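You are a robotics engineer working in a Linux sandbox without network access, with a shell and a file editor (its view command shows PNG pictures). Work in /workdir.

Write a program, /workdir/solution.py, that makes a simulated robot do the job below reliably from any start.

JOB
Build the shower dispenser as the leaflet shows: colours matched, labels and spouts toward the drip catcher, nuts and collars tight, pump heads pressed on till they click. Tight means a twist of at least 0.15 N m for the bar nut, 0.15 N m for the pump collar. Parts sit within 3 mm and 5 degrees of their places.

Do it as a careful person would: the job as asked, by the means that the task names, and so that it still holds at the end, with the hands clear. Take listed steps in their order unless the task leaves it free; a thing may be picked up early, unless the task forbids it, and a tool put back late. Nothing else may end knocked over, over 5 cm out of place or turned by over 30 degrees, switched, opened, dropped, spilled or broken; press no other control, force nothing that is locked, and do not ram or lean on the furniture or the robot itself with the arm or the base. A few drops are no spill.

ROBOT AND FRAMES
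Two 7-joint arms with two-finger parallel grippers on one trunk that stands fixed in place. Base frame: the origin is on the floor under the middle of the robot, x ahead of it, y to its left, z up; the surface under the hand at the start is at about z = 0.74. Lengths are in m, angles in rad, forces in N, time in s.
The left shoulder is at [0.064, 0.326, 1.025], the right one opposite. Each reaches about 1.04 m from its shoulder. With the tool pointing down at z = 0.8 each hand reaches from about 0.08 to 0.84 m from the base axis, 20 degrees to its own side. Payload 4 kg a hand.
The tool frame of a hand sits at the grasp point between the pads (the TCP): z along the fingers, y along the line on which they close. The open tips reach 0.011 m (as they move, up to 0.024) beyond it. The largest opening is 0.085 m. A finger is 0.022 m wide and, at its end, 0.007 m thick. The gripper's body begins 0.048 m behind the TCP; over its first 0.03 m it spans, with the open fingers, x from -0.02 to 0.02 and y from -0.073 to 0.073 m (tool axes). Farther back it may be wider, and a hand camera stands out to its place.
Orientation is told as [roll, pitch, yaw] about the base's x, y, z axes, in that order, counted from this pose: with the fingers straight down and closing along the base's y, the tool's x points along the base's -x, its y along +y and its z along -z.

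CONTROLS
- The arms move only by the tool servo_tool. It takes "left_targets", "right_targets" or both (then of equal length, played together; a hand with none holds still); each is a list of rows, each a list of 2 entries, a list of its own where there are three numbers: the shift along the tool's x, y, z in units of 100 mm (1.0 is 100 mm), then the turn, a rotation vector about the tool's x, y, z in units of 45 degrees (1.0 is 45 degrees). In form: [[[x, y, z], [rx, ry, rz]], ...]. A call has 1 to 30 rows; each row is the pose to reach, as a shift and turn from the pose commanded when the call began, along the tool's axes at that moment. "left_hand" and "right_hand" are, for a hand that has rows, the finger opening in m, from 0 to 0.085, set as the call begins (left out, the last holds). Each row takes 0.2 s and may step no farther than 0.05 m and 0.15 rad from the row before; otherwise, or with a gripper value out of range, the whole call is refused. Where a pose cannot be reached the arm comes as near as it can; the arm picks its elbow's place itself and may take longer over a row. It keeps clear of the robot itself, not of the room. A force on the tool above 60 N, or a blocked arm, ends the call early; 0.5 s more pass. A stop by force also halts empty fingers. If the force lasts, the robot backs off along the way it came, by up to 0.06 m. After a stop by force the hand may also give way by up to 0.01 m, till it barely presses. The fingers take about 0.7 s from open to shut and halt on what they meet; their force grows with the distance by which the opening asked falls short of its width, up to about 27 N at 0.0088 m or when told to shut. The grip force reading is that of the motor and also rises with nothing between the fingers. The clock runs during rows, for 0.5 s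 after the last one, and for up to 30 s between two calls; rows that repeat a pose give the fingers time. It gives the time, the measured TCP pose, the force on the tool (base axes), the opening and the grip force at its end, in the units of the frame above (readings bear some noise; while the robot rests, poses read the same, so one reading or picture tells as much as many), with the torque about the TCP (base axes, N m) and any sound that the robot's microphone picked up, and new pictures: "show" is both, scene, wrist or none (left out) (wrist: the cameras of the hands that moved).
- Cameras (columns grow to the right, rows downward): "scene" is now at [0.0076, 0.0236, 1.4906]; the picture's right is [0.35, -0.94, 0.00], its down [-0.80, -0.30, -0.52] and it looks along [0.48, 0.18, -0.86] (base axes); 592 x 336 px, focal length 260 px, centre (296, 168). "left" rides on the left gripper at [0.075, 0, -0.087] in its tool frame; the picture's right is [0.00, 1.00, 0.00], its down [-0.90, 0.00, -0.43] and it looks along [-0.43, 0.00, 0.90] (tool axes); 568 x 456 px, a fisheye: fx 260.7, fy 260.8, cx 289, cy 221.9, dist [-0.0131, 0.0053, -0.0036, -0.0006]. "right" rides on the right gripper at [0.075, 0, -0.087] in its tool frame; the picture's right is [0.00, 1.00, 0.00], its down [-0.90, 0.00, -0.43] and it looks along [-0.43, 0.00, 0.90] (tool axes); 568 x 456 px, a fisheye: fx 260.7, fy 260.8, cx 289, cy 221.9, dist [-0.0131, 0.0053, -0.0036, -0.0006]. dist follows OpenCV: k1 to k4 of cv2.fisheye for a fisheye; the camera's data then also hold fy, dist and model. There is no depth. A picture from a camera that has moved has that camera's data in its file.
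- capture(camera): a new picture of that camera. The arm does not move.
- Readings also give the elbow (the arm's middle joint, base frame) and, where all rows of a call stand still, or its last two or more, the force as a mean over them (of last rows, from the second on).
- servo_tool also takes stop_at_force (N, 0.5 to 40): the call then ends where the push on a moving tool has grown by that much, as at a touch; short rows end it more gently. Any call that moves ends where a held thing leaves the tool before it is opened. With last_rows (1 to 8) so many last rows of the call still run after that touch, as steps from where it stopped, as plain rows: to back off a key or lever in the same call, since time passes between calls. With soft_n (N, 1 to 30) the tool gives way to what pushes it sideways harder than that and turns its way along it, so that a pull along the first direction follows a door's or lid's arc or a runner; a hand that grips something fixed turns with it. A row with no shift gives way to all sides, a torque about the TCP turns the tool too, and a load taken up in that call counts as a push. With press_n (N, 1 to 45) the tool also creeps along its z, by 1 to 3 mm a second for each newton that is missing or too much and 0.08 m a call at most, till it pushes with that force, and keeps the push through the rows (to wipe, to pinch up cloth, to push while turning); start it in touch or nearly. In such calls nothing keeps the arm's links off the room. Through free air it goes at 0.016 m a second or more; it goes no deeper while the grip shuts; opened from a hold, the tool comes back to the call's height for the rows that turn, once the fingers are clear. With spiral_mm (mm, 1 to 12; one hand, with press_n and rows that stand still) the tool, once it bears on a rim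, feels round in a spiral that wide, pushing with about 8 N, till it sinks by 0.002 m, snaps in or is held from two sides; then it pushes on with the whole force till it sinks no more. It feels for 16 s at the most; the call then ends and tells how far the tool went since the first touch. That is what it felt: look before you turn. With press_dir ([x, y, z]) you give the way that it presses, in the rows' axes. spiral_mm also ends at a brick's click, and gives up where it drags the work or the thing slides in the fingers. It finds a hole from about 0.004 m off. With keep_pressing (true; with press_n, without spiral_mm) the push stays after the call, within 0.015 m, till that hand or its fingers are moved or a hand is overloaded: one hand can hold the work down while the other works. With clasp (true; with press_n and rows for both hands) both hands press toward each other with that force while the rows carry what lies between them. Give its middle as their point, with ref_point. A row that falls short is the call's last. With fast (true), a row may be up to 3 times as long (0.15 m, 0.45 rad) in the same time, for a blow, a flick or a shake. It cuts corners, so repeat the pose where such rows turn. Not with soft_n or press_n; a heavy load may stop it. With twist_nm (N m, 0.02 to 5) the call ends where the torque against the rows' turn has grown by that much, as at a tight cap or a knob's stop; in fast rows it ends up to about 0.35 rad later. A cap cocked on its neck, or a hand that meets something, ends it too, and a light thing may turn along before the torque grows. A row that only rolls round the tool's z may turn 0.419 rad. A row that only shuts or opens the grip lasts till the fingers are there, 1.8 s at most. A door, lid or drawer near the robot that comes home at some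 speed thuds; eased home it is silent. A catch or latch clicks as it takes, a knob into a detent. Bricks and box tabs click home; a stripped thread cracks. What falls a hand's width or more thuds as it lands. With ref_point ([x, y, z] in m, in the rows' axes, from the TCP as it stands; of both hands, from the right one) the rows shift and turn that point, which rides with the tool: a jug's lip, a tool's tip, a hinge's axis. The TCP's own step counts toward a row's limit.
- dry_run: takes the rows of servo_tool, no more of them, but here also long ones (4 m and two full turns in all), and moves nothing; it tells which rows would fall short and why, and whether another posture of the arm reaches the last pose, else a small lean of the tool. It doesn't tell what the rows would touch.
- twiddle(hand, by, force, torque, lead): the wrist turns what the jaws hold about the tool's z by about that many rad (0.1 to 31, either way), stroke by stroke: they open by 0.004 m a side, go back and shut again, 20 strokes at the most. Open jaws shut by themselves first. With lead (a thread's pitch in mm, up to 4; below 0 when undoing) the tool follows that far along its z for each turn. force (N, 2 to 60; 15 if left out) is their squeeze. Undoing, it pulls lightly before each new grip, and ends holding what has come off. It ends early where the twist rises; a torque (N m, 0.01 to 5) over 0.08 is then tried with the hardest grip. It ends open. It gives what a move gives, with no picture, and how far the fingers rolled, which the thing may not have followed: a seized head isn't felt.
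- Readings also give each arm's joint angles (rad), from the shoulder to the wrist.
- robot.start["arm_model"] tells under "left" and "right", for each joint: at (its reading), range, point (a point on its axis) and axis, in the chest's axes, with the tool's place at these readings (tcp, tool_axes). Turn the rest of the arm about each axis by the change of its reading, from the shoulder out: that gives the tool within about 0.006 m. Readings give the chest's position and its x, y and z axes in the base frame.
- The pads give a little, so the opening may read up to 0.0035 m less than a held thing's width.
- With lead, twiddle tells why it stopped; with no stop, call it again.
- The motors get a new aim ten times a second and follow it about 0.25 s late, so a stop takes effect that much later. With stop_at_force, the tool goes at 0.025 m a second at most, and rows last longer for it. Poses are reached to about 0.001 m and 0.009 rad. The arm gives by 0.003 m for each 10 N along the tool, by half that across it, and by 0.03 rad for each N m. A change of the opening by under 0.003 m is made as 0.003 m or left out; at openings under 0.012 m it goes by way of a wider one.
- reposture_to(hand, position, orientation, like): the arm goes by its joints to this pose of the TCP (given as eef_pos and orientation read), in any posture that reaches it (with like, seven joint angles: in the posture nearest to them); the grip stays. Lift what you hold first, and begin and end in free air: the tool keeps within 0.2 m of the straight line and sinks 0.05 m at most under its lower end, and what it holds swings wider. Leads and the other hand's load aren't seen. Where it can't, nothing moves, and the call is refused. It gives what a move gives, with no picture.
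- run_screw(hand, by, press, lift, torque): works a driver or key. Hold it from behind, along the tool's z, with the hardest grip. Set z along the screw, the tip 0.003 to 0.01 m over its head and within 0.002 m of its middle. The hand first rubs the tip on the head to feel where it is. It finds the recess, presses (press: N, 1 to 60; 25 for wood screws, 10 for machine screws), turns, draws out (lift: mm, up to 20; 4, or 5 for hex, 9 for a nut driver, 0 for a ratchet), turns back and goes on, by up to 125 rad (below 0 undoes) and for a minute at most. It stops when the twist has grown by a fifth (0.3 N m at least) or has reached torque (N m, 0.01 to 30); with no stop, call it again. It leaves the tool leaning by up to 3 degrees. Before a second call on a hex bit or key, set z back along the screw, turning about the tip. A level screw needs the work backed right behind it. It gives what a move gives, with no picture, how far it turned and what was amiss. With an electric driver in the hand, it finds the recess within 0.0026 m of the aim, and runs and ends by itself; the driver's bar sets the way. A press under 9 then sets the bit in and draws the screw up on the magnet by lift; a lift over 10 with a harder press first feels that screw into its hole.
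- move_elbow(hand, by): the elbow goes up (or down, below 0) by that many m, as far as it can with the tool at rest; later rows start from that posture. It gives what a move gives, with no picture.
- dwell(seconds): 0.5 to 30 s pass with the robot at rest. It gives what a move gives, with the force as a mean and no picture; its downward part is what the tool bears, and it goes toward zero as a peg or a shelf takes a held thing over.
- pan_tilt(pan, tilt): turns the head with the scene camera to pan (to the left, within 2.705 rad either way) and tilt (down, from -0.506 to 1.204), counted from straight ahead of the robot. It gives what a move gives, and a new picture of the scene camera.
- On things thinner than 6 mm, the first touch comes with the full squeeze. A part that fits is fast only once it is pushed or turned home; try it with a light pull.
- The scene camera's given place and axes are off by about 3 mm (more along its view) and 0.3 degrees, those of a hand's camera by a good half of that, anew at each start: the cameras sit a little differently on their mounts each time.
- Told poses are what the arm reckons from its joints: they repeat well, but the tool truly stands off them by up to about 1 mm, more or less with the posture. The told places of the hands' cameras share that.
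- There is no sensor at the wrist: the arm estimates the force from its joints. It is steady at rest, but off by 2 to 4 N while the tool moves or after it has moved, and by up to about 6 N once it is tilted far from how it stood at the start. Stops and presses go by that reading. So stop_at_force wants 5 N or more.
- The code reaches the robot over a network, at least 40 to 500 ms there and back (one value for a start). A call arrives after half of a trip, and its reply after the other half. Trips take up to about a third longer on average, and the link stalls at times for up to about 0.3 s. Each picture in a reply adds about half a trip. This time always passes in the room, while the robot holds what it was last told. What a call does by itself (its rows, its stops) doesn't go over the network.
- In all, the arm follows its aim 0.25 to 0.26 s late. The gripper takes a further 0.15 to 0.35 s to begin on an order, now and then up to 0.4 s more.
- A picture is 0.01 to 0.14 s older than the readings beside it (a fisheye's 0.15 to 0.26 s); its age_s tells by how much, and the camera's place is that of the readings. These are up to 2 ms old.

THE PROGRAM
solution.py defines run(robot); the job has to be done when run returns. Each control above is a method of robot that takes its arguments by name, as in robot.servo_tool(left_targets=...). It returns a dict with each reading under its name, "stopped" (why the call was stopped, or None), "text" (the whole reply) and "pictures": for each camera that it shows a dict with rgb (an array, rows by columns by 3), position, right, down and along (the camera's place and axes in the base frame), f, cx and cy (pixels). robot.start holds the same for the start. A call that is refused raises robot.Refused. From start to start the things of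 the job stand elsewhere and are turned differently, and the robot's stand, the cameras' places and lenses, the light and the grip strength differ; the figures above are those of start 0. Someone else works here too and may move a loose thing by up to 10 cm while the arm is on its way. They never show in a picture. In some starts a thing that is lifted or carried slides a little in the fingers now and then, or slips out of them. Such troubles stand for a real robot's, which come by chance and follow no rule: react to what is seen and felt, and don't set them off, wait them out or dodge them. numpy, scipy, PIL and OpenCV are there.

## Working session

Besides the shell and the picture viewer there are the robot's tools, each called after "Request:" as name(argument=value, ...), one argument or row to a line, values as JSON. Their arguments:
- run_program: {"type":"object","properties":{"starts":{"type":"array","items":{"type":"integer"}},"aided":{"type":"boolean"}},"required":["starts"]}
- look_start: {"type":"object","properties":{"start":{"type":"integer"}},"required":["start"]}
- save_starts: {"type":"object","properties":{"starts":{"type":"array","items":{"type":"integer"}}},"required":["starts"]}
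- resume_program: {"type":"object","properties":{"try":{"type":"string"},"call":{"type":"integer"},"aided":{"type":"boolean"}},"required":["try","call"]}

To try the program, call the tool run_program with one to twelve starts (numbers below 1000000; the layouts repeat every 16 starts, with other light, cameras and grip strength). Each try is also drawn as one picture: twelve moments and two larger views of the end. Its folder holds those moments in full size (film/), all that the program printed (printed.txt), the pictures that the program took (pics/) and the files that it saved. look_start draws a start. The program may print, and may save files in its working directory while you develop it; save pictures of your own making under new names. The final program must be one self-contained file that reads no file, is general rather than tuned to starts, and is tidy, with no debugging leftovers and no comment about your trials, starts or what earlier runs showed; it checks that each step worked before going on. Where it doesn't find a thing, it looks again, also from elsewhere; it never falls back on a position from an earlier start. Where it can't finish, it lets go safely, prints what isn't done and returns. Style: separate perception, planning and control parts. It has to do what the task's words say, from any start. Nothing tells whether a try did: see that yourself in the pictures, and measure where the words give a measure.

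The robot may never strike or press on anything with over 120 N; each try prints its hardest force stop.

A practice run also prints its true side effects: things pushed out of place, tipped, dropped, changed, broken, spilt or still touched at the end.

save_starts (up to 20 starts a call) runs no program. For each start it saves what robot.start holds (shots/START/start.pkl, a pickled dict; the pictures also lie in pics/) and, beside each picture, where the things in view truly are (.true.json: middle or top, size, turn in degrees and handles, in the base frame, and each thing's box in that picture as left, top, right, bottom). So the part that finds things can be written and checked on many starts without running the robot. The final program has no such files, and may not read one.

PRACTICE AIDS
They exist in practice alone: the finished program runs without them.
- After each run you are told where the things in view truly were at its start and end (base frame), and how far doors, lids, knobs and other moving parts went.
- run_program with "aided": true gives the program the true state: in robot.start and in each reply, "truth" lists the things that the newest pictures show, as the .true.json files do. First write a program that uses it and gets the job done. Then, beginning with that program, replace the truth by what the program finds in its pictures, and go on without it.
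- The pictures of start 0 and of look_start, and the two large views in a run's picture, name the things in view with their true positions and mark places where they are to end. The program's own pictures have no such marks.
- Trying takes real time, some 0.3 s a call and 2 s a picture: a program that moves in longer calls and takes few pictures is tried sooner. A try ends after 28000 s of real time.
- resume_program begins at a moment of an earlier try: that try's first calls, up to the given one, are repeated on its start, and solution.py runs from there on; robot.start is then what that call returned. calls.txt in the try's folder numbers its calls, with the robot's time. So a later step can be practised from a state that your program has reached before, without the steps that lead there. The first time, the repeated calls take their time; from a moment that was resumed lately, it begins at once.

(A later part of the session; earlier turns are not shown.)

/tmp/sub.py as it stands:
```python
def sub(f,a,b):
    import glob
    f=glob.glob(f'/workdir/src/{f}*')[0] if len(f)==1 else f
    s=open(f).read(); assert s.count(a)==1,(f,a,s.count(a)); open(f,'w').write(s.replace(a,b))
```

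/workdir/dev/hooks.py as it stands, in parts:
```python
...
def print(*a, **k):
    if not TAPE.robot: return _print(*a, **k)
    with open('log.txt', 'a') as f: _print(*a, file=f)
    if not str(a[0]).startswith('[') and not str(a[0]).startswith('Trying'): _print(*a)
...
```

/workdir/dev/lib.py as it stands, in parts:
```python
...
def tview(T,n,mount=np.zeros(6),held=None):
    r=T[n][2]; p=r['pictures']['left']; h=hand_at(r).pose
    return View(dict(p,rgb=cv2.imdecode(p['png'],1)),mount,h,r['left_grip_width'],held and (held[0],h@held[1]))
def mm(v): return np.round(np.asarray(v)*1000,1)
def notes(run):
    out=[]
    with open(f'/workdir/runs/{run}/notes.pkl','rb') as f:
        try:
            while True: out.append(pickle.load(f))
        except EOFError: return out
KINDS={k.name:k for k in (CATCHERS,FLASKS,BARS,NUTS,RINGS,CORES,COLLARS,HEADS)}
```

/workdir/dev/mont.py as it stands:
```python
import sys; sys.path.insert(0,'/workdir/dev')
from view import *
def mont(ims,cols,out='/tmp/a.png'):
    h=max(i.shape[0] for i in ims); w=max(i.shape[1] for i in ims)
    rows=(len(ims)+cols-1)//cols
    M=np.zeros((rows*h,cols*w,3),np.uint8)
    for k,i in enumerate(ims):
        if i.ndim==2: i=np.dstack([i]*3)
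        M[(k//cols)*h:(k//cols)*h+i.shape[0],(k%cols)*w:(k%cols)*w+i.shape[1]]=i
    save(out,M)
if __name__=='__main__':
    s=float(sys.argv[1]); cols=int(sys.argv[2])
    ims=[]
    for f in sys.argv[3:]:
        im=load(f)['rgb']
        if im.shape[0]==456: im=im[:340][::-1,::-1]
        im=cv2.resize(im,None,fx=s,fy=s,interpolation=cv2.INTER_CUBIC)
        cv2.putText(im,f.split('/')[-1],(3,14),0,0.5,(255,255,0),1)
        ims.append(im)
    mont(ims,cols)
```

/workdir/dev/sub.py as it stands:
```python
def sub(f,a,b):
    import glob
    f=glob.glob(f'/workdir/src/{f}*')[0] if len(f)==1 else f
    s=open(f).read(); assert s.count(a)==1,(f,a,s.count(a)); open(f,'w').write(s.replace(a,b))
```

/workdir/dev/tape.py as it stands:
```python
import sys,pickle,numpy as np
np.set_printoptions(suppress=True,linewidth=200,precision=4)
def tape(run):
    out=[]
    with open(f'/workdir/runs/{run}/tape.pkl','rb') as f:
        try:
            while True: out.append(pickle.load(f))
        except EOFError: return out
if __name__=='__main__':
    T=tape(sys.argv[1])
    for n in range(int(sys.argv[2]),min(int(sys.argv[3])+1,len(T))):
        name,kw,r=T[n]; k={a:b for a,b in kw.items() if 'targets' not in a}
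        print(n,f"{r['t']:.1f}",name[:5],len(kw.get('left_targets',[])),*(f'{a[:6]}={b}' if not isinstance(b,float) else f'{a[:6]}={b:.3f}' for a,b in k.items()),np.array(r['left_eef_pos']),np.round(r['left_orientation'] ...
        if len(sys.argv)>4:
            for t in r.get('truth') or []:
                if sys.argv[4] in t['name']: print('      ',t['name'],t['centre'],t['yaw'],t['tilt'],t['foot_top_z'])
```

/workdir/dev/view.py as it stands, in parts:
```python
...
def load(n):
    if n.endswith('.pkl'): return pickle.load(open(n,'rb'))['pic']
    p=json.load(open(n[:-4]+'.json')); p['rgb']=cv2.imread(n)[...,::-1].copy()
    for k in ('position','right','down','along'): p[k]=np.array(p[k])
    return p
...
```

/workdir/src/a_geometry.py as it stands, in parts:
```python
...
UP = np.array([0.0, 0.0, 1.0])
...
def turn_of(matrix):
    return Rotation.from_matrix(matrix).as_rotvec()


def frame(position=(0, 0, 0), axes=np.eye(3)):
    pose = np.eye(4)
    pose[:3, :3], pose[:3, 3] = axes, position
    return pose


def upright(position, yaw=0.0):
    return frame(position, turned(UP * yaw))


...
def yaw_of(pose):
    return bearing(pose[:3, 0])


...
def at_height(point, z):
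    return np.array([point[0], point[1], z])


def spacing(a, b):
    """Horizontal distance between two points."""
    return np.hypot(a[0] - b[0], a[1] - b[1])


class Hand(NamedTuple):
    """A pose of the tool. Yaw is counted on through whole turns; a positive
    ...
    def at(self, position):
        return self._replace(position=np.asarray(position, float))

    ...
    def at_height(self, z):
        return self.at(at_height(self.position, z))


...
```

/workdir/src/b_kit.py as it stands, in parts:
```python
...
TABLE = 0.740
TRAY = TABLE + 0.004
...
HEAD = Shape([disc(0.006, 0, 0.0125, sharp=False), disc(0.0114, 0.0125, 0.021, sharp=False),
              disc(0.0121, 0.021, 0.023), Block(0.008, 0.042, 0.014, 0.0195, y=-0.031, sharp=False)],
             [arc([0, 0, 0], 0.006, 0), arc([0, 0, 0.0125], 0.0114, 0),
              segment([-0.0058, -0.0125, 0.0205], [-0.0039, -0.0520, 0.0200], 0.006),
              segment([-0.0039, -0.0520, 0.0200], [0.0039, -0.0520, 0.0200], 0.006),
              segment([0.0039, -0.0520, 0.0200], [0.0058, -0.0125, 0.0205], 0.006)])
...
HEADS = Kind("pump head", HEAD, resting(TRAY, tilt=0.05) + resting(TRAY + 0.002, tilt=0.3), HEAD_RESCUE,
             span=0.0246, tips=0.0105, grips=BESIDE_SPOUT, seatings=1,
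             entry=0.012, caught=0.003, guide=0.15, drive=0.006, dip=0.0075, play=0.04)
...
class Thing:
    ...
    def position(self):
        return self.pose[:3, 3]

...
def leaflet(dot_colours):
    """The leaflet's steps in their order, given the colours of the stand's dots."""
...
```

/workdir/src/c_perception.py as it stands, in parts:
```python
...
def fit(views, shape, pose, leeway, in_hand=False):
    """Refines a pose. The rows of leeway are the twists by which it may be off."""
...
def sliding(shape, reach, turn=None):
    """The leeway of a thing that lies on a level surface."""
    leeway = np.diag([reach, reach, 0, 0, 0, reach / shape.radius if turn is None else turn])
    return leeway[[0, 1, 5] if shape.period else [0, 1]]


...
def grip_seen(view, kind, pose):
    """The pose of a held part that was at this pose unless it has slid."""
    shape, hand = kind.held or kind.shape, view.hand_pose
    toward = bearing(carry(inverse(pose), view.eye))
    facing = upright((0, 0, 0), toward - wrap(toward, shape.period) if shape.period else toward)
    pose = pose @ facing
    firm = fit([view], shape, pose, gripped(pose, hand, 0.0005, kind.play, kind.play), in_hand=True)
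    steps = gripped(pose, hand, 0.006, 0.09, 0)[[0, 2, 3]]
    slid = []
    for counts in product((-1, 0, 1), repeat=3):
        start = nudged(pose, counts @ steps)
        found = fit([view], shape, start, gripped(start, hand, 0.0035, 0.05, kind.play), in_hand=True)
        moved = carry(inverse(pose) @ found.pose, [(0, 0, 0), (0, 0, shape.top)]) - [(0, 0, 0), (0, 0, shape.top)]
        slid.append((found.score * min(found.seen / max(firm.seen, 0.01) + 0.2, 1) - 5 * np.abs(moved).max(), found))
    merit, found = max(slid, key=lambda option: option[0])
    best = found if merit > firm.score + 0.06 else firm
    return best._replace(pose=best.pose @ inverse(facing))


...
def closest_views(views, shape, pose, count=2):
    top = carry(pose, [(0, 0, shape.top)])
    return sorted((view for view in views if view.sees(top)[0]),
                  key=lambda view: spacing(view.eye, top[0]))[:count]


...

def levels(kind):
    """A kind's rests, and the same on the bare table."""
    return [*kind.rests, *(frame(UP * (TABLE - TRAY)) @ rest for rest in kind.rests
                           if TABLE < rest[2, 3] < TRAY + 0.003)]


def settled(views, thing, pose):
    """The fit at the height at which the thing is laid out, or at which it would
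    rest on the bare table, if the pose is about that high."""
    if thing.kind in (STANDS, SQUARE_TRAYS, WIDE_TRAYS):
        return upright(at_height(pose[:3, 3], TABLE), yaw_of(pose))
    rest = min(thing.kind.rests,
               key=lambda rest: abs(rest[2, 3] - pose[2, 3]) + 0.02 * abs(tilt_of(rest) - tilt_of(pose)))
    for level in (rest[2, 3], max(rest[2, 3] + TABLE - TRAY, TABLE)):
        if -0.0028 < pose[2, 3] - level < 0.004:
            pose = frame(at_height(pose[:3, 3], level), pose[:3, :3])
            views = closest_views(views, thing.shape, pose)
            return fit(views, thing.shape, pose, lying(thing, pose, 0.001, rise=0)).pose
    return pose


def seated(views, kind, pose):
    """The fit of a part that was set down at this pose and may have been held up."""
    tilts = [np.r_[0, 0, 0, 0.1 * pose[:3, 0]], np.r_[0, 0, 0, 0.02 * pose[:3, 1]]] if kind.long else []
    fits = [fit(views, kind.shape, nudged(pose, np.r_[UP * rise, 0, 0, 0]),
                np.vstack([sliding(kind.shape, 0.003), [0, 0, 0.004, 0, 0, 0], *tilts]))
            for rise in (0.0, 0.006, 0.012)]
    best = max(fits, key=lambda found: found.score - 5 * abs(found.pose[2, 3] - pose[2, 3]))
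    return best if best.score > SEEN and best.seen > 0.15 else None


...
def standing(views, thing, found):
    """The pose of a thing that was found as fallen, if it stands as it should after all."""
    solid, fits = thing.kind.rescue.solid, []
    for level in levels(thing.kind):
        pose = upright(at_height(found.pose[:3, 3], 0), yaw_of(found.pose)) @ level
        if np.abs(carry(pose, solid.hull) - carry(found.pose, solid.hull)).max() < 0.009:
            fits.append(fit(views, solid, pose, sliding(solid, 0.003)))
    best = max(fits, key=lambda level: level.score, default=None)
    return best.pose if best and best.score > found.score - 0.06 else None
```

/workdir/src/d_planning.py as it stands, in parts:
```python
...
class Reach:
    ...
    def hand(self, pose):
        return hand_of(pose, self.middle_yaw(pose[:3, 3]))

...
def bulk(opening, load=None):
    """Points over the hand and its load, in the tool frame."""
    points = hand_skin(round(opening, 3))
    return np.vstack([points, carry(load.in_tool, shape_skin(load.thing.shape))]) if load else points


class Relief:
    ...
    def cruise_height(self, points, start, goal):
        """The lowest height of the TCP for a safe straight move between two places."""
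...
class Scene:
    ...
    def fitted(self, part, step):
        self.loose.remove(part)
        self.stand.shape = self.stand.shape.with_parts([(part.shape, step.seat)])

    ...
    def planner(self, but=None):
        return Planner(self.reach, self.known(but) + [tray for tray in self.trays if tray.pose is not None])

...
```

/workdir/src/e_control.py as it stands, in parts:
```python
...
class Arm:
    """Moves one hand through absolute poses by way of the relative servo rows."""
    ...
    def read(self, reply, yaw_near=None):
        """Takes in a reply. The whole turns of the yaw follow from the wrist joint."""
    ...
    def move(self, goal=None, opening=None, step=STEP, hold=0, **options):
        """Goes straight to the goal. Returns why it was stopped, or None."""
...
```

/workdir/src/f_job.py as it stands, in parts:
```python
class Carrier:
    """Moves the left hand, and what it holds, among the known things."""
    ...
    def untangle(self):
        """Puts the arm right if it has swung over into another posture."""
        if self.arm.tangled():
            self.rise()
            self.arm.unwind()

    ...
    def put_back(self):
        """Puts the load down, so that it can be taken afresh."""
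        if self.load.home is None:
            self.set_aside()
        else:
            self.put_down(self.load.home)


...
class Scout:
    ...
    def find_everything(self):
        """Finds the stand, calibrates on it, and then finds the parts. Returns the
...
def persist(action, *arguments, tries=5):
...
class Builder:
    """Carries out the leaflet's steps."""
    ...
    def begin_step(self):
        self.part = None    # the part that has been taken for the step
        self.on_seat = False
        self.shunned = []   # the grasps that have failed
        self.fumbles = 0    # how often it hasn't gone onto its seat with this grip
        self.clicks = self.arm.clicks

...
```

```bash
cd /workdir && for f in runs/02[34]_start*/log.txt; do echo $f; awk '/STEP pump head/{p=1} p&&/ at |in hand|inserted|sits|Trying|not sighted/' $f | sed 's/^\[[0-9]* [0-9]*s\] *//' | awk '{printf "%s | ", $0} /sits/{print ""}' | sed 's/  */ /g; s/at \[[^]]*\]//g; s/F \[[^]]*\]//g' | cut -c1-230; done; grep -n -B3 -A12 "in hand 0.33" runs/024_start53/log.txt | cut -c1-170; cat /tmp/t17.py
```

```text
runs/023_start48/log.txt
 yaw -90 tilt 1 free z 0.7424 score 0.73 | in hand 0.67 seen 0.56 foot [-0. -0.5 0.4] [ 1.6 -3.1 -0.2] | inserted left 0.0 dev [ 1.1 -0.4 0. ]  pitch 0.05 | sits True [ 0.6 -1.3 6.8] [0. 0. 0.3] | 
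 yaw -90 tilt 1 free z 0.7428 score 0.80 | in hand 0.63 seen 0.53 foot [0.1 0.7 0.2] [-2. -2.8 -2.5] | inserted left 0.5 dev [0.8 0.5 0.5]  pitch 0.05 | sits True [-0.3 -0.1 6.7] [0. 0. 0.4] | 
 yaw -90 tilt 7 free z 0.7451 score 0.77 | in hand 0.70 seen 0.57 foot [0.4 0.7 0.6] [-2.1 -0.2 -1.9] | inserted left -0.2 dev [-0.2 0.2 -0.2]  pitch 0.00 | sits True [0.2 1.3 6.8] [0. 0. 0.] | 
runs/023_start49/log.txt
 yaw -89 tilt 0 free z 0.7431 score 0.76 | in hand 0.66 seen 0.53 foot [-0.5 -0.1 -0.3] [0.3 0.1 2.3] | inserted left 0.5 dev [-0.1 -0.2 0.5]  pitch -0.00 | sits True [ 0.4 -1.1 5.6] [0. 0. 0.1] | 
 yaw -89 tilt 3 free z 0.7466 score 0.73 | in hand 0.75 seen 0.60 foot [ 1.7 -0.3 0.3] [0.1 1.4 3.8] | inserted left 0.6 dev [0.4 0.4 0.6]  pitch -0.03 | sits True [-0.6 0.7 6.3] [0. 0. 0.1] | 
 yaw -89 tilt 3 free z 0.7466 score 0.73 | in hand 0.79 seen 0.60 foot [ 0.3 -0.5 -0.2] [-0.4 0.4 0.6] | inserted left 0.3 dev [ 0.6 -0.2 0.3]  pitch -0.01 | sits True [-0.6 0.1 6.5] [ 0. 0. -0.1] | 
runs/023_start50/log.txt
runs/023_start51/log.txt
 yaw -90 tilt 0 free z 0.7434 score 0.77 | in hand 0.76 seen 0.53 foot [ 1.2 -0.9 0.8] [0.6 0.1 0.6] | inserted left 0.0 dev [0.4 0.2 0. ]  pitch 0.00 | sits True [ 1.1 -1.5 6.7] [0. 0. 0.5] | 
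 yaw -90 tilt 1 free z 0.7439 score 0.74 | in hand 0.70 seen 0.54 foot [ 1.3 -0. 0.5] [-0.9 0.5 -0.9] | inserted left -0.4 dev [ 0.5 0.1 -0.4]  pitch -0.01 | sits True [0.3 0. 7.1] [0. 0. 0.2] | 
 yaw -14 tilt 17 free z 0.7451 score 0.73 | in hand 0.72 seen 0.61 foot [ 1.9 -0.8 -0.4] [-0.5 4.1 1.2] | inserted left -0.4 dev [ 0.5 -0.3 -0.4]  pitch -0.22 | sits True [0. 0.2 5.3] [0. 0. 0.4] | 
runs/024_start52/log.txt
 yaw -87 tilt 3 free z 0.7456 score 0.74 | in hand 0.63 seen 0.60 foot [ 0.2 -0.2 0. ] [-0.7 -1.2 1.7] | inserted dev [ 0.9 -0.4 0.4]  pitch 0.03 | sits True [0.5 1.3 5.7] [ 0. 0. -0.1] | 
 yaw -87 tilt 4 free z 0.7445 score 0.75 | in hand 0.75 seen 0.59 foot [-0.3 -0.1 -0.4] [-0.3 -1.6 1.4] | inserted dev [ 0.4 -0.5 0.8]  pitch 0.04 | sits True [0.3 0.8 6.3] [0. 0. 0.1] | 
 yaw -87 tilt 3 free z 0.7455 score 0.79 | in hand 0.76 seen 0.57 foot [ 0.4 -0.1 -0.2] [-0.2 0.4 0. ] | inserted dev [ 0.3 -0.5 0.6]  pitch 0.15 | sits True [0.9 0.2 6.9] [0. 0. 0.] | 
runs/024_start53/log.txt
 yaw -89 tilt 3 free z 0.7449 score 0.76 | in hand 0.80 seen 0.60 foot [-0.3 -0.5 -0.5] [-0.5 -1.5 3.4] | inserted dev [ 0.9 -0.4 0.5]  pitch 0.03 | sits True [-0.1 0.5 5.8] [0. 0. 0.2] | 
not sighted pump head 0.40 0.68 | Trying again: the pump head isn't where it was. | not sighted pump head 0.42 0.60 |  yaw -66 tilt 7 free z 0.7436 score 0.64 | in hand 0.74 seen 0.58 foot [ 1.7 -0.7 -1.3] [-0.7 7.7 0.3] | inserte
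 yaw -89 tilt 4 free z 0.7459 score 0.74 | in hand 0.81 seen 0.57 foot [-0.5 -0.7 -0.6] [-1.2 -1.1 2.5] | inserted dev [ 0.9 -0.4 0.2]  pitch 0.18 | sits True [-0.4 0.7 6.3] [0. 0. 0.1] | 
runs/024_start54/log.txt
 yaw -86 tilt 3 free z 0.7450 score 0.64 | in hand 0.77 seen 0.61 foot [-1. 0.7 -0.6] [-0.5 -0.7 0. ] | inserted dev [0.6 0.2 0.2]  pitch 0.02 | sits True [0.4 0.1 6. ] [ 0. 0. -0.2] | 
not sighted pump head 0.37 0.63 | Trying again: the pump head isn't where it was. |  yaw 91 tilt 13 free z 0.7428 score 0.63 | in hand 0.66 seen 0.51 foot [ 2.6 -1.1 0.3] [ 1. 5.8 -2.4] | inserted dev [ 0.3 -0.2 0.3]  pitch 0.06 |
runs/024_start55/log.txt
 yaw -90 tilt 3 free z 0.7451 score 0.77 | in hand 0.74 seen 0.58 foot [ 1.5 1. -1.4] [ 0. -1.7 -3.7] | inserted dev [ 1.4 -0.1 1.5]  pitch 0.04 | sits True [0.3 0.8 5.6] [ 0. 0. -0.3] | 
 yaw -90 tilt 2 free z 0.7458 score 0.74 | in hand 0.68 seen 0.57 foot [0.4 0.5 0.2] [ 1.6 -1.3 -3.1] | inserted dev [-0. -0.2 0.1]  pitch 0.18 | sits True [ 0.4 -0.6 6. ] [ 0. 0. -0.7] | 
 yaw 121 tilt 16 free z 0.7487 score 0.77 | in hand 0.65 seen 0.61 foot [-1. 1.3 -1.1] [-1. 0.8 0.1] | inserted dev [0.3 0. 0.7]  pitch -0.01 | sits True [0.1 0.6 6.2] [ 0. 0. -0.1] | 
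runs/024_start56/log.txt
 yaw -90 tilt 3 free z 0.7462 score 0.77 | in hand 0.78 seen 0.60 foot [-0.7 -0.5 -1. ] [0.1 0.2 0.6] | inserted dev [ 0.4 -0.1 0.7]  pitch 0.00 | sits True [-0.6 0.5 5.8] [0. 0. 0.1] | 
 yaw -90 tilt 3 free z 0.7449 score 0.78 | in hand 0.80 seen 0.60 foot [-0.3 -0.7 -0.8] [0.2 1.2 0. ] | inserted dev [ 0.7 -0.5 0.4]  pitch -0.02 | sits True [0.6 0.6 6.1] [0. 0. 0.4] | 
 yaw -90 tilt 3 free z 0.7454 score 0.76 | in hand 0.74 seen 0.57 foot [-0.2 -0.2 -0.5] [-1.5 -0.6 3.3] | inserted dev [ 0.7 -0.4 0.3]  pitch 0.16 | sits True [-0. 0.8 6.1] [0. 0. 0.4] | 
runs/024_start57/log.txt
 yaw -89 tilt 3 free z 0.7457 score 0.74 | in hand 0.72 seen 0.60 foot [-0. -0.7 -0.4] [-0.3 -0.5 1.4] | inserted dev [1.5 0.5 0.7]  pitch 0.01 | sits True [-1.4 0.3 7. ] [0. 0. 0.2] | 
 yaw -89 tilt 3 free z 0.7458 score 0.78 | in hand 0.33 seen 0.60 foot [-0.3 -0.5 -0.3] [ 0.1 0.1 -0.8] | inserted dev [ 0.5 -0.6 -0.2]  pitch -0.00 | sits False [-0.6 -1.4 7.8] [ 0. 0. -6.6] | 
Trying again: the pump head doesn't sit right. |  yaw -135 tilt 2 free z 0.9048 score 0.73 | in hand 0.75 seen 0.60 foot [ 0.7 -0.8 0.7] [ 0.3 -1.5 0.4] | inserted dev [ 0.8 -0.8 1.4]  pitch 0.03 | sits True [0.3 1.6 7. ] [ 0. 0. 
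 yaw -89 tilt 3 free z 0.7465 score 0.77 | in hand 0.67 seen 0.61 foot [ 0. -0.7 -0.7] [-0.1 -0.1 0.8] | inserted dev [ 0.7 -0.3 2.3]  pitch 0.01 | sits True [0.1 0.9 6.8] [ 0. 0. -0.2] | 
runs/024_start58/log.txt
runs/024_start59/log.txt
 yaw -90 tilt 3 free z 0.7446 score 0.71 | in hand 0.80 seen 0.58 foot [ 2.9 0.1 -1.2] [-1.2 -0.5 3. ] | inserted dev [0.6 0.2 1.3]  pitch 0.01 | sits True [0.7 0.9 5.6] [ 0. 0. -0.1] | 
 yaw -89 tilt 4 free z 0.7445 score 0.73 | in hand 0.75 seen 0.60 foot [ 1.3 -0.3 0.4] [-0.3 -1.4 3. ] | inserted dev [-0.1 0.2 0. ]  pitch 0.02 | sits True [-0.1 0.1 5.9] [0. 0. 0.] | 
 yaw -89 tilt 4 free z 0.7454 score 0.73 | in hand 0.77 seen 0.58 foot [ 1.4 -0.1 0.4] [ 0.1 -1.6 3. ] | inserted dev [ 0. -0.2 0.3]  pitch 0.03 | sits True [-1.3 -0.5 6.2] [0. 0. 0.1] | 
runs/024_start60/log.txt
runs/024_start61/log.txt
 yaw -90 tilt 1 free z 0.7440 score 0.79 | in hand 0.81 seen 0.49 foot [ 1.2 -0.1 -0. ] [ 0.3 -4. -1.3] | inserted dev [ 0.5 0. -0.1]  pitch 0.07 | sits True [-0.1 0.4 7. ] [ 0. 0. -0.] | 
 yaw -90 tilt 1 free z 0.7444 score 0.79 | in hand 0.79 seen 0.48 foot [ 1.3 0.1 -0.8] [-0.3 -6.8 0.1] | inserted dev [ 0.4 -0. 0.6]  pitch 0.12 | sits True [0.3 0.5 6.9] [0. 0. 0.5] | 
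 yaw -89 tilt 4 free z 0.7440 score 0.76 | in hand 0.73 seen 0.55 foot [ 1.7 -0.1 0.6] [0.3 0.5 0.8] | inserted dev [-0. -0.3 -0.6]  pitch -0.01 | sits True [0.1 0.2 7.4] [ 0. 0. -0.] | 
runs/024_start62/log.txt
 yaw -92 tilt 2 free z 0.7464 score 0.78 | in hand 0.63 seen 0.61 foot [ 0.8 -0.3 0.1] [-0.5 -0.8 3.5] | inserted dev [ 0.7 0.6 -0.1]  pitch 0.01 | sits True [0.1 0.2 6.7] [0. 0. 0.5] | 
 yaw -92 tilt 3 free z 0.7463 score 0.63 | in hand 0.64 seen 0.60 foot [ 0.1 -0.6 -0.5] [ 0.4 -0.2 1. ] | inserted dev [ 0.5 -0.4 0.7]  pitch 0.01 | sits True [-1. -0.6 6.4] [0. 0. 0.5] | 
 yaw -92 tilt 3 free z 0.7455 score 0.77 | in hand 0.75 seen 0.59 foot [ 0.4 -0.7 -0. ] [ 0.2 -2.2 2.5] | inserted dev [ 0.6 -0.3 0.4]  pitch 0.04 | sits True [-0.8 -0.1 6.7] [0. 0. 0.1] | 
runs/024_start66/log.txt
from lib import *
D=pickle.load(open('dev/inhand.pkl','rb')); rng=np.random.default_rng(0)
def vw(d): return View(dict(d['pic'],rgb=cv2.imdecode(d['pic']['png'],1)),d['mount'],d['h'],d['w'])
for name,kind in KINDS.items():
    if len(sys.argv)>1 and name not in sys.argv[1].split(','): continue
    R=[]; t0=time.time()
    for d in D:
        if d['kind']!=name or d['tag']!='grip' or (d['s'],d['n']) in ((40,38),(40,253),(38,436),(39,467)): continue
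        v=vw(d); pose=d['h']@d['in_tool']; A=d['h'][:3,:3].T; row=[]
        for k in range(2):
            a=rng.uniform(0,TURN); r=rng.uniform(.003,.009)*k; st=nudged(pose,np.array([r*np.cos(a),0,r*np.sin(a),rng.uniform(-.1,.1)*k,0,0])@gripped(pose,d['h'],1,1,0))
            f=grip_seen(v,kind,st)
            row+=[f.score*10,*mm(A@(f.pose[:3,3]-pose[:3,3])),np.degrees(A@turn_of(f.pose[:3,:3]@pose[:3,:3].T))[1]]
        R.append(row)
        if max(abs(row[1]),abs(row[6]))>2.2 or max(abs(row[3]),abs(row[8]))>3: print('   ',name,d['s'],d['n'],np.round(row,1))
    R=np.array(R); print(name,len(R),'median',np.median(R,0).round(1),'sd',R.std(0).round(1),round((time.time()-t0)/len(R)/2,1))
```

```bash
cd /workdir && cat > /tmp/t46.py <<'E'
from lib import *
import re
out=[]
for f in sorted(glob.glob('runs/02[34]_start*/log.txt')):
    run=f.split('/')[1]; L=open(f).read()
    if 'STEP pump head' not in L: continue
    T=tape(run); mount=notes(run)[0][2]['mount']
    for m in re.finditer(r'\[(\d+) \d+s\]\s+at \[([^\]]*)\] yaw (-?\d+) tilt (\d+)',L[L.index('STEP pump head'):]):
        n=int(m[1]); p=np.array(m[2].split(),float)
        if p[2]>.8: continue
        k=max(i for i in range(n) if T[i][2]['pictures'])
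        views=[tview(T,k,mount),tview(T,n,mount)]; row=[]
        tr=[t.get('tilt') for t in T[n][2].get('truth') or [] if 'head' in t['name'] and spacing(t['centre'],p)<.03]
        for lv in levels(HEADS):
            pose=upright(at_height(p,0),np.radians(int(m[3])))@lv
            f_=fit(views,HEAD,pose,sliding(HEAD,0.003)); g=fit(views,HEADS.rescue.solid,pose,sliding(HEAD,0.003)); row.append((f_.score,g.score))
        print(run[-2:],n,m[3],m[4],tr,np.round(np.array(row).T.ravel(),2))
E
dev/py /tmp/t46.py; grep -n "in hand 0.[0-4]" runs/024_start53/log.txt
```

```text
48 416 -90 1 [] [0.71 0.69 0.75 0.54 0.73 0.7  0.73 0.54]
48 449 -90 1 [] [0.77 0.71 0.76 0.6  0.81 0.73 0.73 0.61]
48 482 -90 7 [4] [0.74 0.71 0.77 0.64 0.75 0.72 0.74 0.63]
49 407 -89 0 [] [0.77 0.68 0.72 0.55 0.77 0.69 0.69 0.56]
49 441 -89 3 [4] [0.73 0.53 0.66 0.55 0.72 0.65 0.64 0.56]
49 469 -89 3 [] [0.73 0.53 0.66 0.55 0.72 0.63 0.65 0.57]
51 383 -90 0 [4] [0.78 0.73 0.75 0.55 0.76 0.71 0.72 0.58]
51 416 -90 1 [] [0.74 0.67 0.67 0.6  0.75 0.66 0.64 0.57]
51 450 -14 17 [] [0.57 0.74 0.48 0.56 0.6  0.75 0.53 0.54]
52 371 -87 3 [] [0.74 0.53 0.68 0.57 0.76 0.63 0.69 0.56]
52 401 -87 4 [] [0.75 0.6  0.67 0.57 0.76 0.63 0.67 0.58]
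52 431 -87 3 [4] [0.79 0.55 0.73 0.57 0.77 0.67 0.72 0.6 ]
53 400 -89 3 [] [0.76 0.55 0.69 0.51 0.76 0.6  0.71 0.54]
53 443 -66 7 [0] [0.62 0.36 0.6  0.31 0.64 0.32 0.63 0.38]
53 477 -89 4 [] [0.74 0.61 0.68 0.54 0.73 0.64 0.66 0.56]
54 361 -86 3 [] [0.64 0.53 0.58 0.46 0.67 0.57 0.61 0.49]
54 398 91 13 [] [0.59 0.61 0.53 0.6  0.6  0.65 0.54 0.6 ]
55 361 -90 3 [4] [0.77 0.52 0.69 0.54 0.75 0.66 0.69 0.58]
55 393 -90 2 [] [0.74 0.56 0.69 0.56 0.73 0.62 0.68 0.56]
55 423 121 16 [] [0.65 0.78 0.65 0.72 0.64 0.78 0.62 0.72]
56 360 -90 3 [] [0.77 0.53 0.69 0.53 0.75 0.66 0.69 0.54]
56 394 -90 3 [] [0.77 0.58 0.71 0.53 0.76 0.62 0.7  0.56]
56 429 -90 3 [4] [0.76 0.62 0.67 0.55 0.74 0.64 0.66 0.56]
57 358 -89 3 [] [0.74 0.6  0.65 0.52 0.74 0.63 0.66 0.54]
57 391 -89 3 [] [0.77 0.6  0.68 0.52 0.75 0.62 0.69 0.56]
57 454 -89 3 [4] [0.77 0.52 0.68 0.54 0.76 0.64 0.66 0.55]
59 350 -90 3 [4] [0.71 0.48 0.65 0.53 0.7  0.62 0.65 0.56]
59 381 -89 4 [] [0.73 0.59 0.64 0.53 0.72 0.61 0.64 0.56]
59 409 -89 4 [] [0.72 0.51 0.65 0.55 0.72 0.62 0.64 0.54]
61 373 -90 1 [] [0.8  0.73 0.73 0.54 0.79 0.72 0.69 0.57]
61 406 -90 1 [4] [0.8  0.72 0.72 0.57 0.79 0.73 0.67 0.61]
61 439 -89 4 [] [0.76 0.67 0.68 0.62 0.75 0.67 0.62 0.62]
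62 369 -92 2 [] [0.78 0.55 0.71 0.56 0.76 0.66 0.7  0.57]
62 400 -92 3 [] [0.63 0.56 0.58 0.49 0.63 0.6  0.6  0.52]
62 432 -92 3 [4] [0.77 0.51 0.68 0.53 0.73 0.65 0.67 0.56]
20:[76 239s]    in hand 0.42 seen 0.62 foot [-0.2 -1.3 -0.5] [ 0.3  0.1 -0. ]
25:[85 271s]    in hand 0.44 seen 0.63 foot [-0.  -0.6 -0.3] [ 0.1  0.1 -0. ]
124:[303 1166s]    in hand 0.45 seen 0.17 foot [-0.1 -0.8 -0.2] [-0.  0. -0.]
```

```bash
cd /workdir && cat > /tmp/e6.py <<'E'
from sub import sub
s=open('/workdir/src/c_perception.py').read()
a=s.index('def levels('); b=s.index('def seated(')
s=s[:a]+'''def levels(kind):
    """A kind's rests, and the same on the bare table."""
    return [*kind.rests, *(frame(UP * (TABLE - TRAY)) @ rest for rest in kind.rests
                           if TABLE < rest[2, 3] < TRAY + 0.003)]


def resting_as(level, pose):
    return upright(at_height(pose[:3, 3], 0), yaw_of(pose)) @ level


def settled(views, thing, pose):
    """The fit of the thing at rest on its tray or else on the table, if the pose is
    about that high."""
    if not thing.kind.rescue:
        return resting_as(thing.kind.rests[0], pose)
    views, rests = closest_views(views, thing.shape, pose), levels(thing.kind)
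    for group in (rests[:len(thing.kind.rests)], rests[len(thing.kind.rests):]):
        if any(-0.0028 < pose[2, 3] - rest[2, 3] < 0.004 for rest in group):
            fits = [fit(views, thing.shape, resting_as(rest, pose), sliding(thing.shape, 0.002))
                    for rest in group if abs(pose[2, 3] - rest[2, 3]) < 0.0065]
            return max(fits, key=lambda found: found.score).pose
    return pose


'''+s[b:]
open('/workdir/src/c_perception.py','w').write(s)
sub('c','pose = upright(at_height(found.pose[:3, 3], 0), yaw_of(found.pose)) @ level','pose = resting_as(level, found.pose)')
sub('c','''    slid = []
    for counts in product((-1, 0, 1), repeat=3):
''','''    slid, downward = [], (-1, 0, 1) if firm.score > 0.6 else range(-1, 5)
    for counts in product((-1, 0, 1), downward, (-1, 0, 1)):
''')
E
dev/py /tmp/e6.py; cat > /tmp/t47.py <<'E'
from lib import *
for run in sorted(glob.glob('runs/024_start*')):
    run=run.split('/')[1]; T=tape(run)
    for tag,n,k in notes(run):
        if tag!='grip' or k['kind']=='drip catcher': continue
        v=tview(T,n,k['mount']); kind=KINDS[k['kind']]; pose=v.hand_pose@k['in_tool']; A=v.hand_pose[:3,:3].T
        f=grip_seen(v,kind,pose); d=mm(A@(f.pose[:3,3]-pose[:3,3]))
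        if np.abs(d).max()>3.5 or f.score<.52: print(run[-2:],n,kind.name,f'{f.score:.2f} {f.seen:.2f}',d,np.degrees(A@turn_of(f.pose[:3,:3]@pose[:3,:3].T)).round(1),flush=True)
E
dev/py /tmp/t47.py; grep -h "in hand" runs/024_start*/log.txt | sed 's/\[ */[/g' | awk '{gsub(/[][]/,""); if ($9*$9>12||$11*$11>12) print}'
```

```text
53 76 flask 0.56 0.74 [-0.4 -0.4 14.4] [ 0.1 -2.6  0. ]
53 85 flask 0.64 0.75 [-0.9 -0.8 17.6] [ 0.3 -0.8 -0. ]
53 127 flask 0.63 0.72 [-0.3 -0.7  7.1] [ 0.  -0.2  0. ]
53 303 pump core 0.42 0.17 [-0.1 -0.8 -0.2] [-0.  0. -0.]
55 224 pump core 0.48 0.56 [-0.4  1.  -0.1] [-0. -0. -0.]
57 78 flask 0.67 0.68 [-0.   0.7  4. ] [-0.2  0.  -0. ]
57 400 pump head 0.33 0.60 [-0.3 -0.5 -0.3] [ 0.1  0.1 -0.8]
58 267 pump core 0.73 0.50 [-0.1 -1.4 -4.1] [ 0.2 -1.5 -0. ]
58 399 collar 0.50 0.87 [ 0.2 -0.3  0.3] [0. 0. 0.]
58 410 collar 0.46 0.88 [-0.1 -0.5 -0. ] [ 0. -0. -0.]
58 432 collar 0.52 0.90 [-0.2 -0.5  3.6] [0.  6.8 0. ]
58 440 collar 0.49 0.88 [-0.  -0.4 -0.4] [0. 0. 0.]
58 462 collar 0.52 0.88 [ 0.4 -0.3  2.6] [0.  6.9 0. ]
58 473 collar 0.51 0.85 [ 1.8 -0.5 -3.3] [-0.  -1.6 -0. ]
58 504 collar 0.46 0.87 [ 0.  -0.6 -0.3] [0. 0. 0.]
58 527 collar 0.50 0.91 [-0.3 -0.2  4.3] [0.  0.2 0. ]
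59 241 pump core 0.47 0.40 [ 0.1 -1.1  0.1] [ 0.1 -0.   0. ]
127 389s    in hand 0.63 seen 0.72 foot -0.3 -0.7  7.1 0.  -0.2  0. 
78 255s    in hand 0.67 seen 0.68 foot -0.   0.7  4.  -0.2  0.  -0. 
267 1082s    in hand 0.73 seen 0.50 foot -0.1 -1.4 -4.  0.2 -1.5 -0. 
432 1703s    in hand 0.52 seen 0.90 foot -0.2 -0.5  3.6 0.  6.8 0. 
527 1976s    in hand 0.50 seen 0.91 foot -0.3 -0.2  4.3 0.  0.2 0. 
```

```bash
cd /workdir && cat > dev/extra_inject.py <<'E'
RNG = None; PENDING = [False]; DONE = set()
_travel = Carrier.travel
def travel(self, goal, **options):
    if self.load and PENDING[0] and goal is not None:
        PENDING[0] = False
        here = self.arm.commanded
        z = max(self.scene.planner().relief.cruise_height(self.bulk(), here, goal), goal.position[2])
        self.move(here.at_height(z))
        a, b = np.r_[here.position[:2], z, here[1:]], np.r_[goal.position[:2], z, goal[1:]]
        share = RNG.uniform(0.0, 0.9); p = a + share * (b - a); self.move(Hand(p[:3], *p[3:]))
        q = p + (b - p) * min(1, 0.16 / (np.linalg.norm((b - p)[:3]) + 1e-6))
        say(f'DROP {self.load.thing.kind.name} share {share:.2f} at', p[:3])
        self.arm.move(Hand(q[:3], *q[3:]), opening=min(self.load.span + 0.012, .085))
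        self.move(opening=0.0, hold=4)
    return _travel(self, goal, **options)
Carrier.travel = travel
def _build(self):
    global RNG
    right = Arm(self.robot, "right")
    right.move(right.hand.at_height(max(right.hand.position[2], 1.15)))
    right.move(right.hand.at((0.25, -0.58, 1.15)))
    self.carrier.untangle()
    steps = leaflet(self.scout.find_everything())
    RNG = np.random.default_rng(int(self.scene.stand.position[0] * 1e7))
    for k in STEPS:
        step = steps[k]; PENDING[0] = k in DROPPED
        try:
            persist(self.install, step, tries=9)
            self.scene.fitted(self.part, step); say('RESULT ok', step)
        except Setback as e:
            say('RESULT FAILED', step, e)
            if self.carrier.load:
                try: self.carrier.put_back()
                except Setback: self.carrier.load = None
            if self.part in self.scene.loose: self.part.colour = 'given up'
        self.begin_step()
    self.steps = []
Builder.build = _build
E
{ echo "STEPS = DROPPED = range(5)"; cat dev/extra_inject.py; } > dev/extra.py; dev/build && echo built
```

```text
built
```

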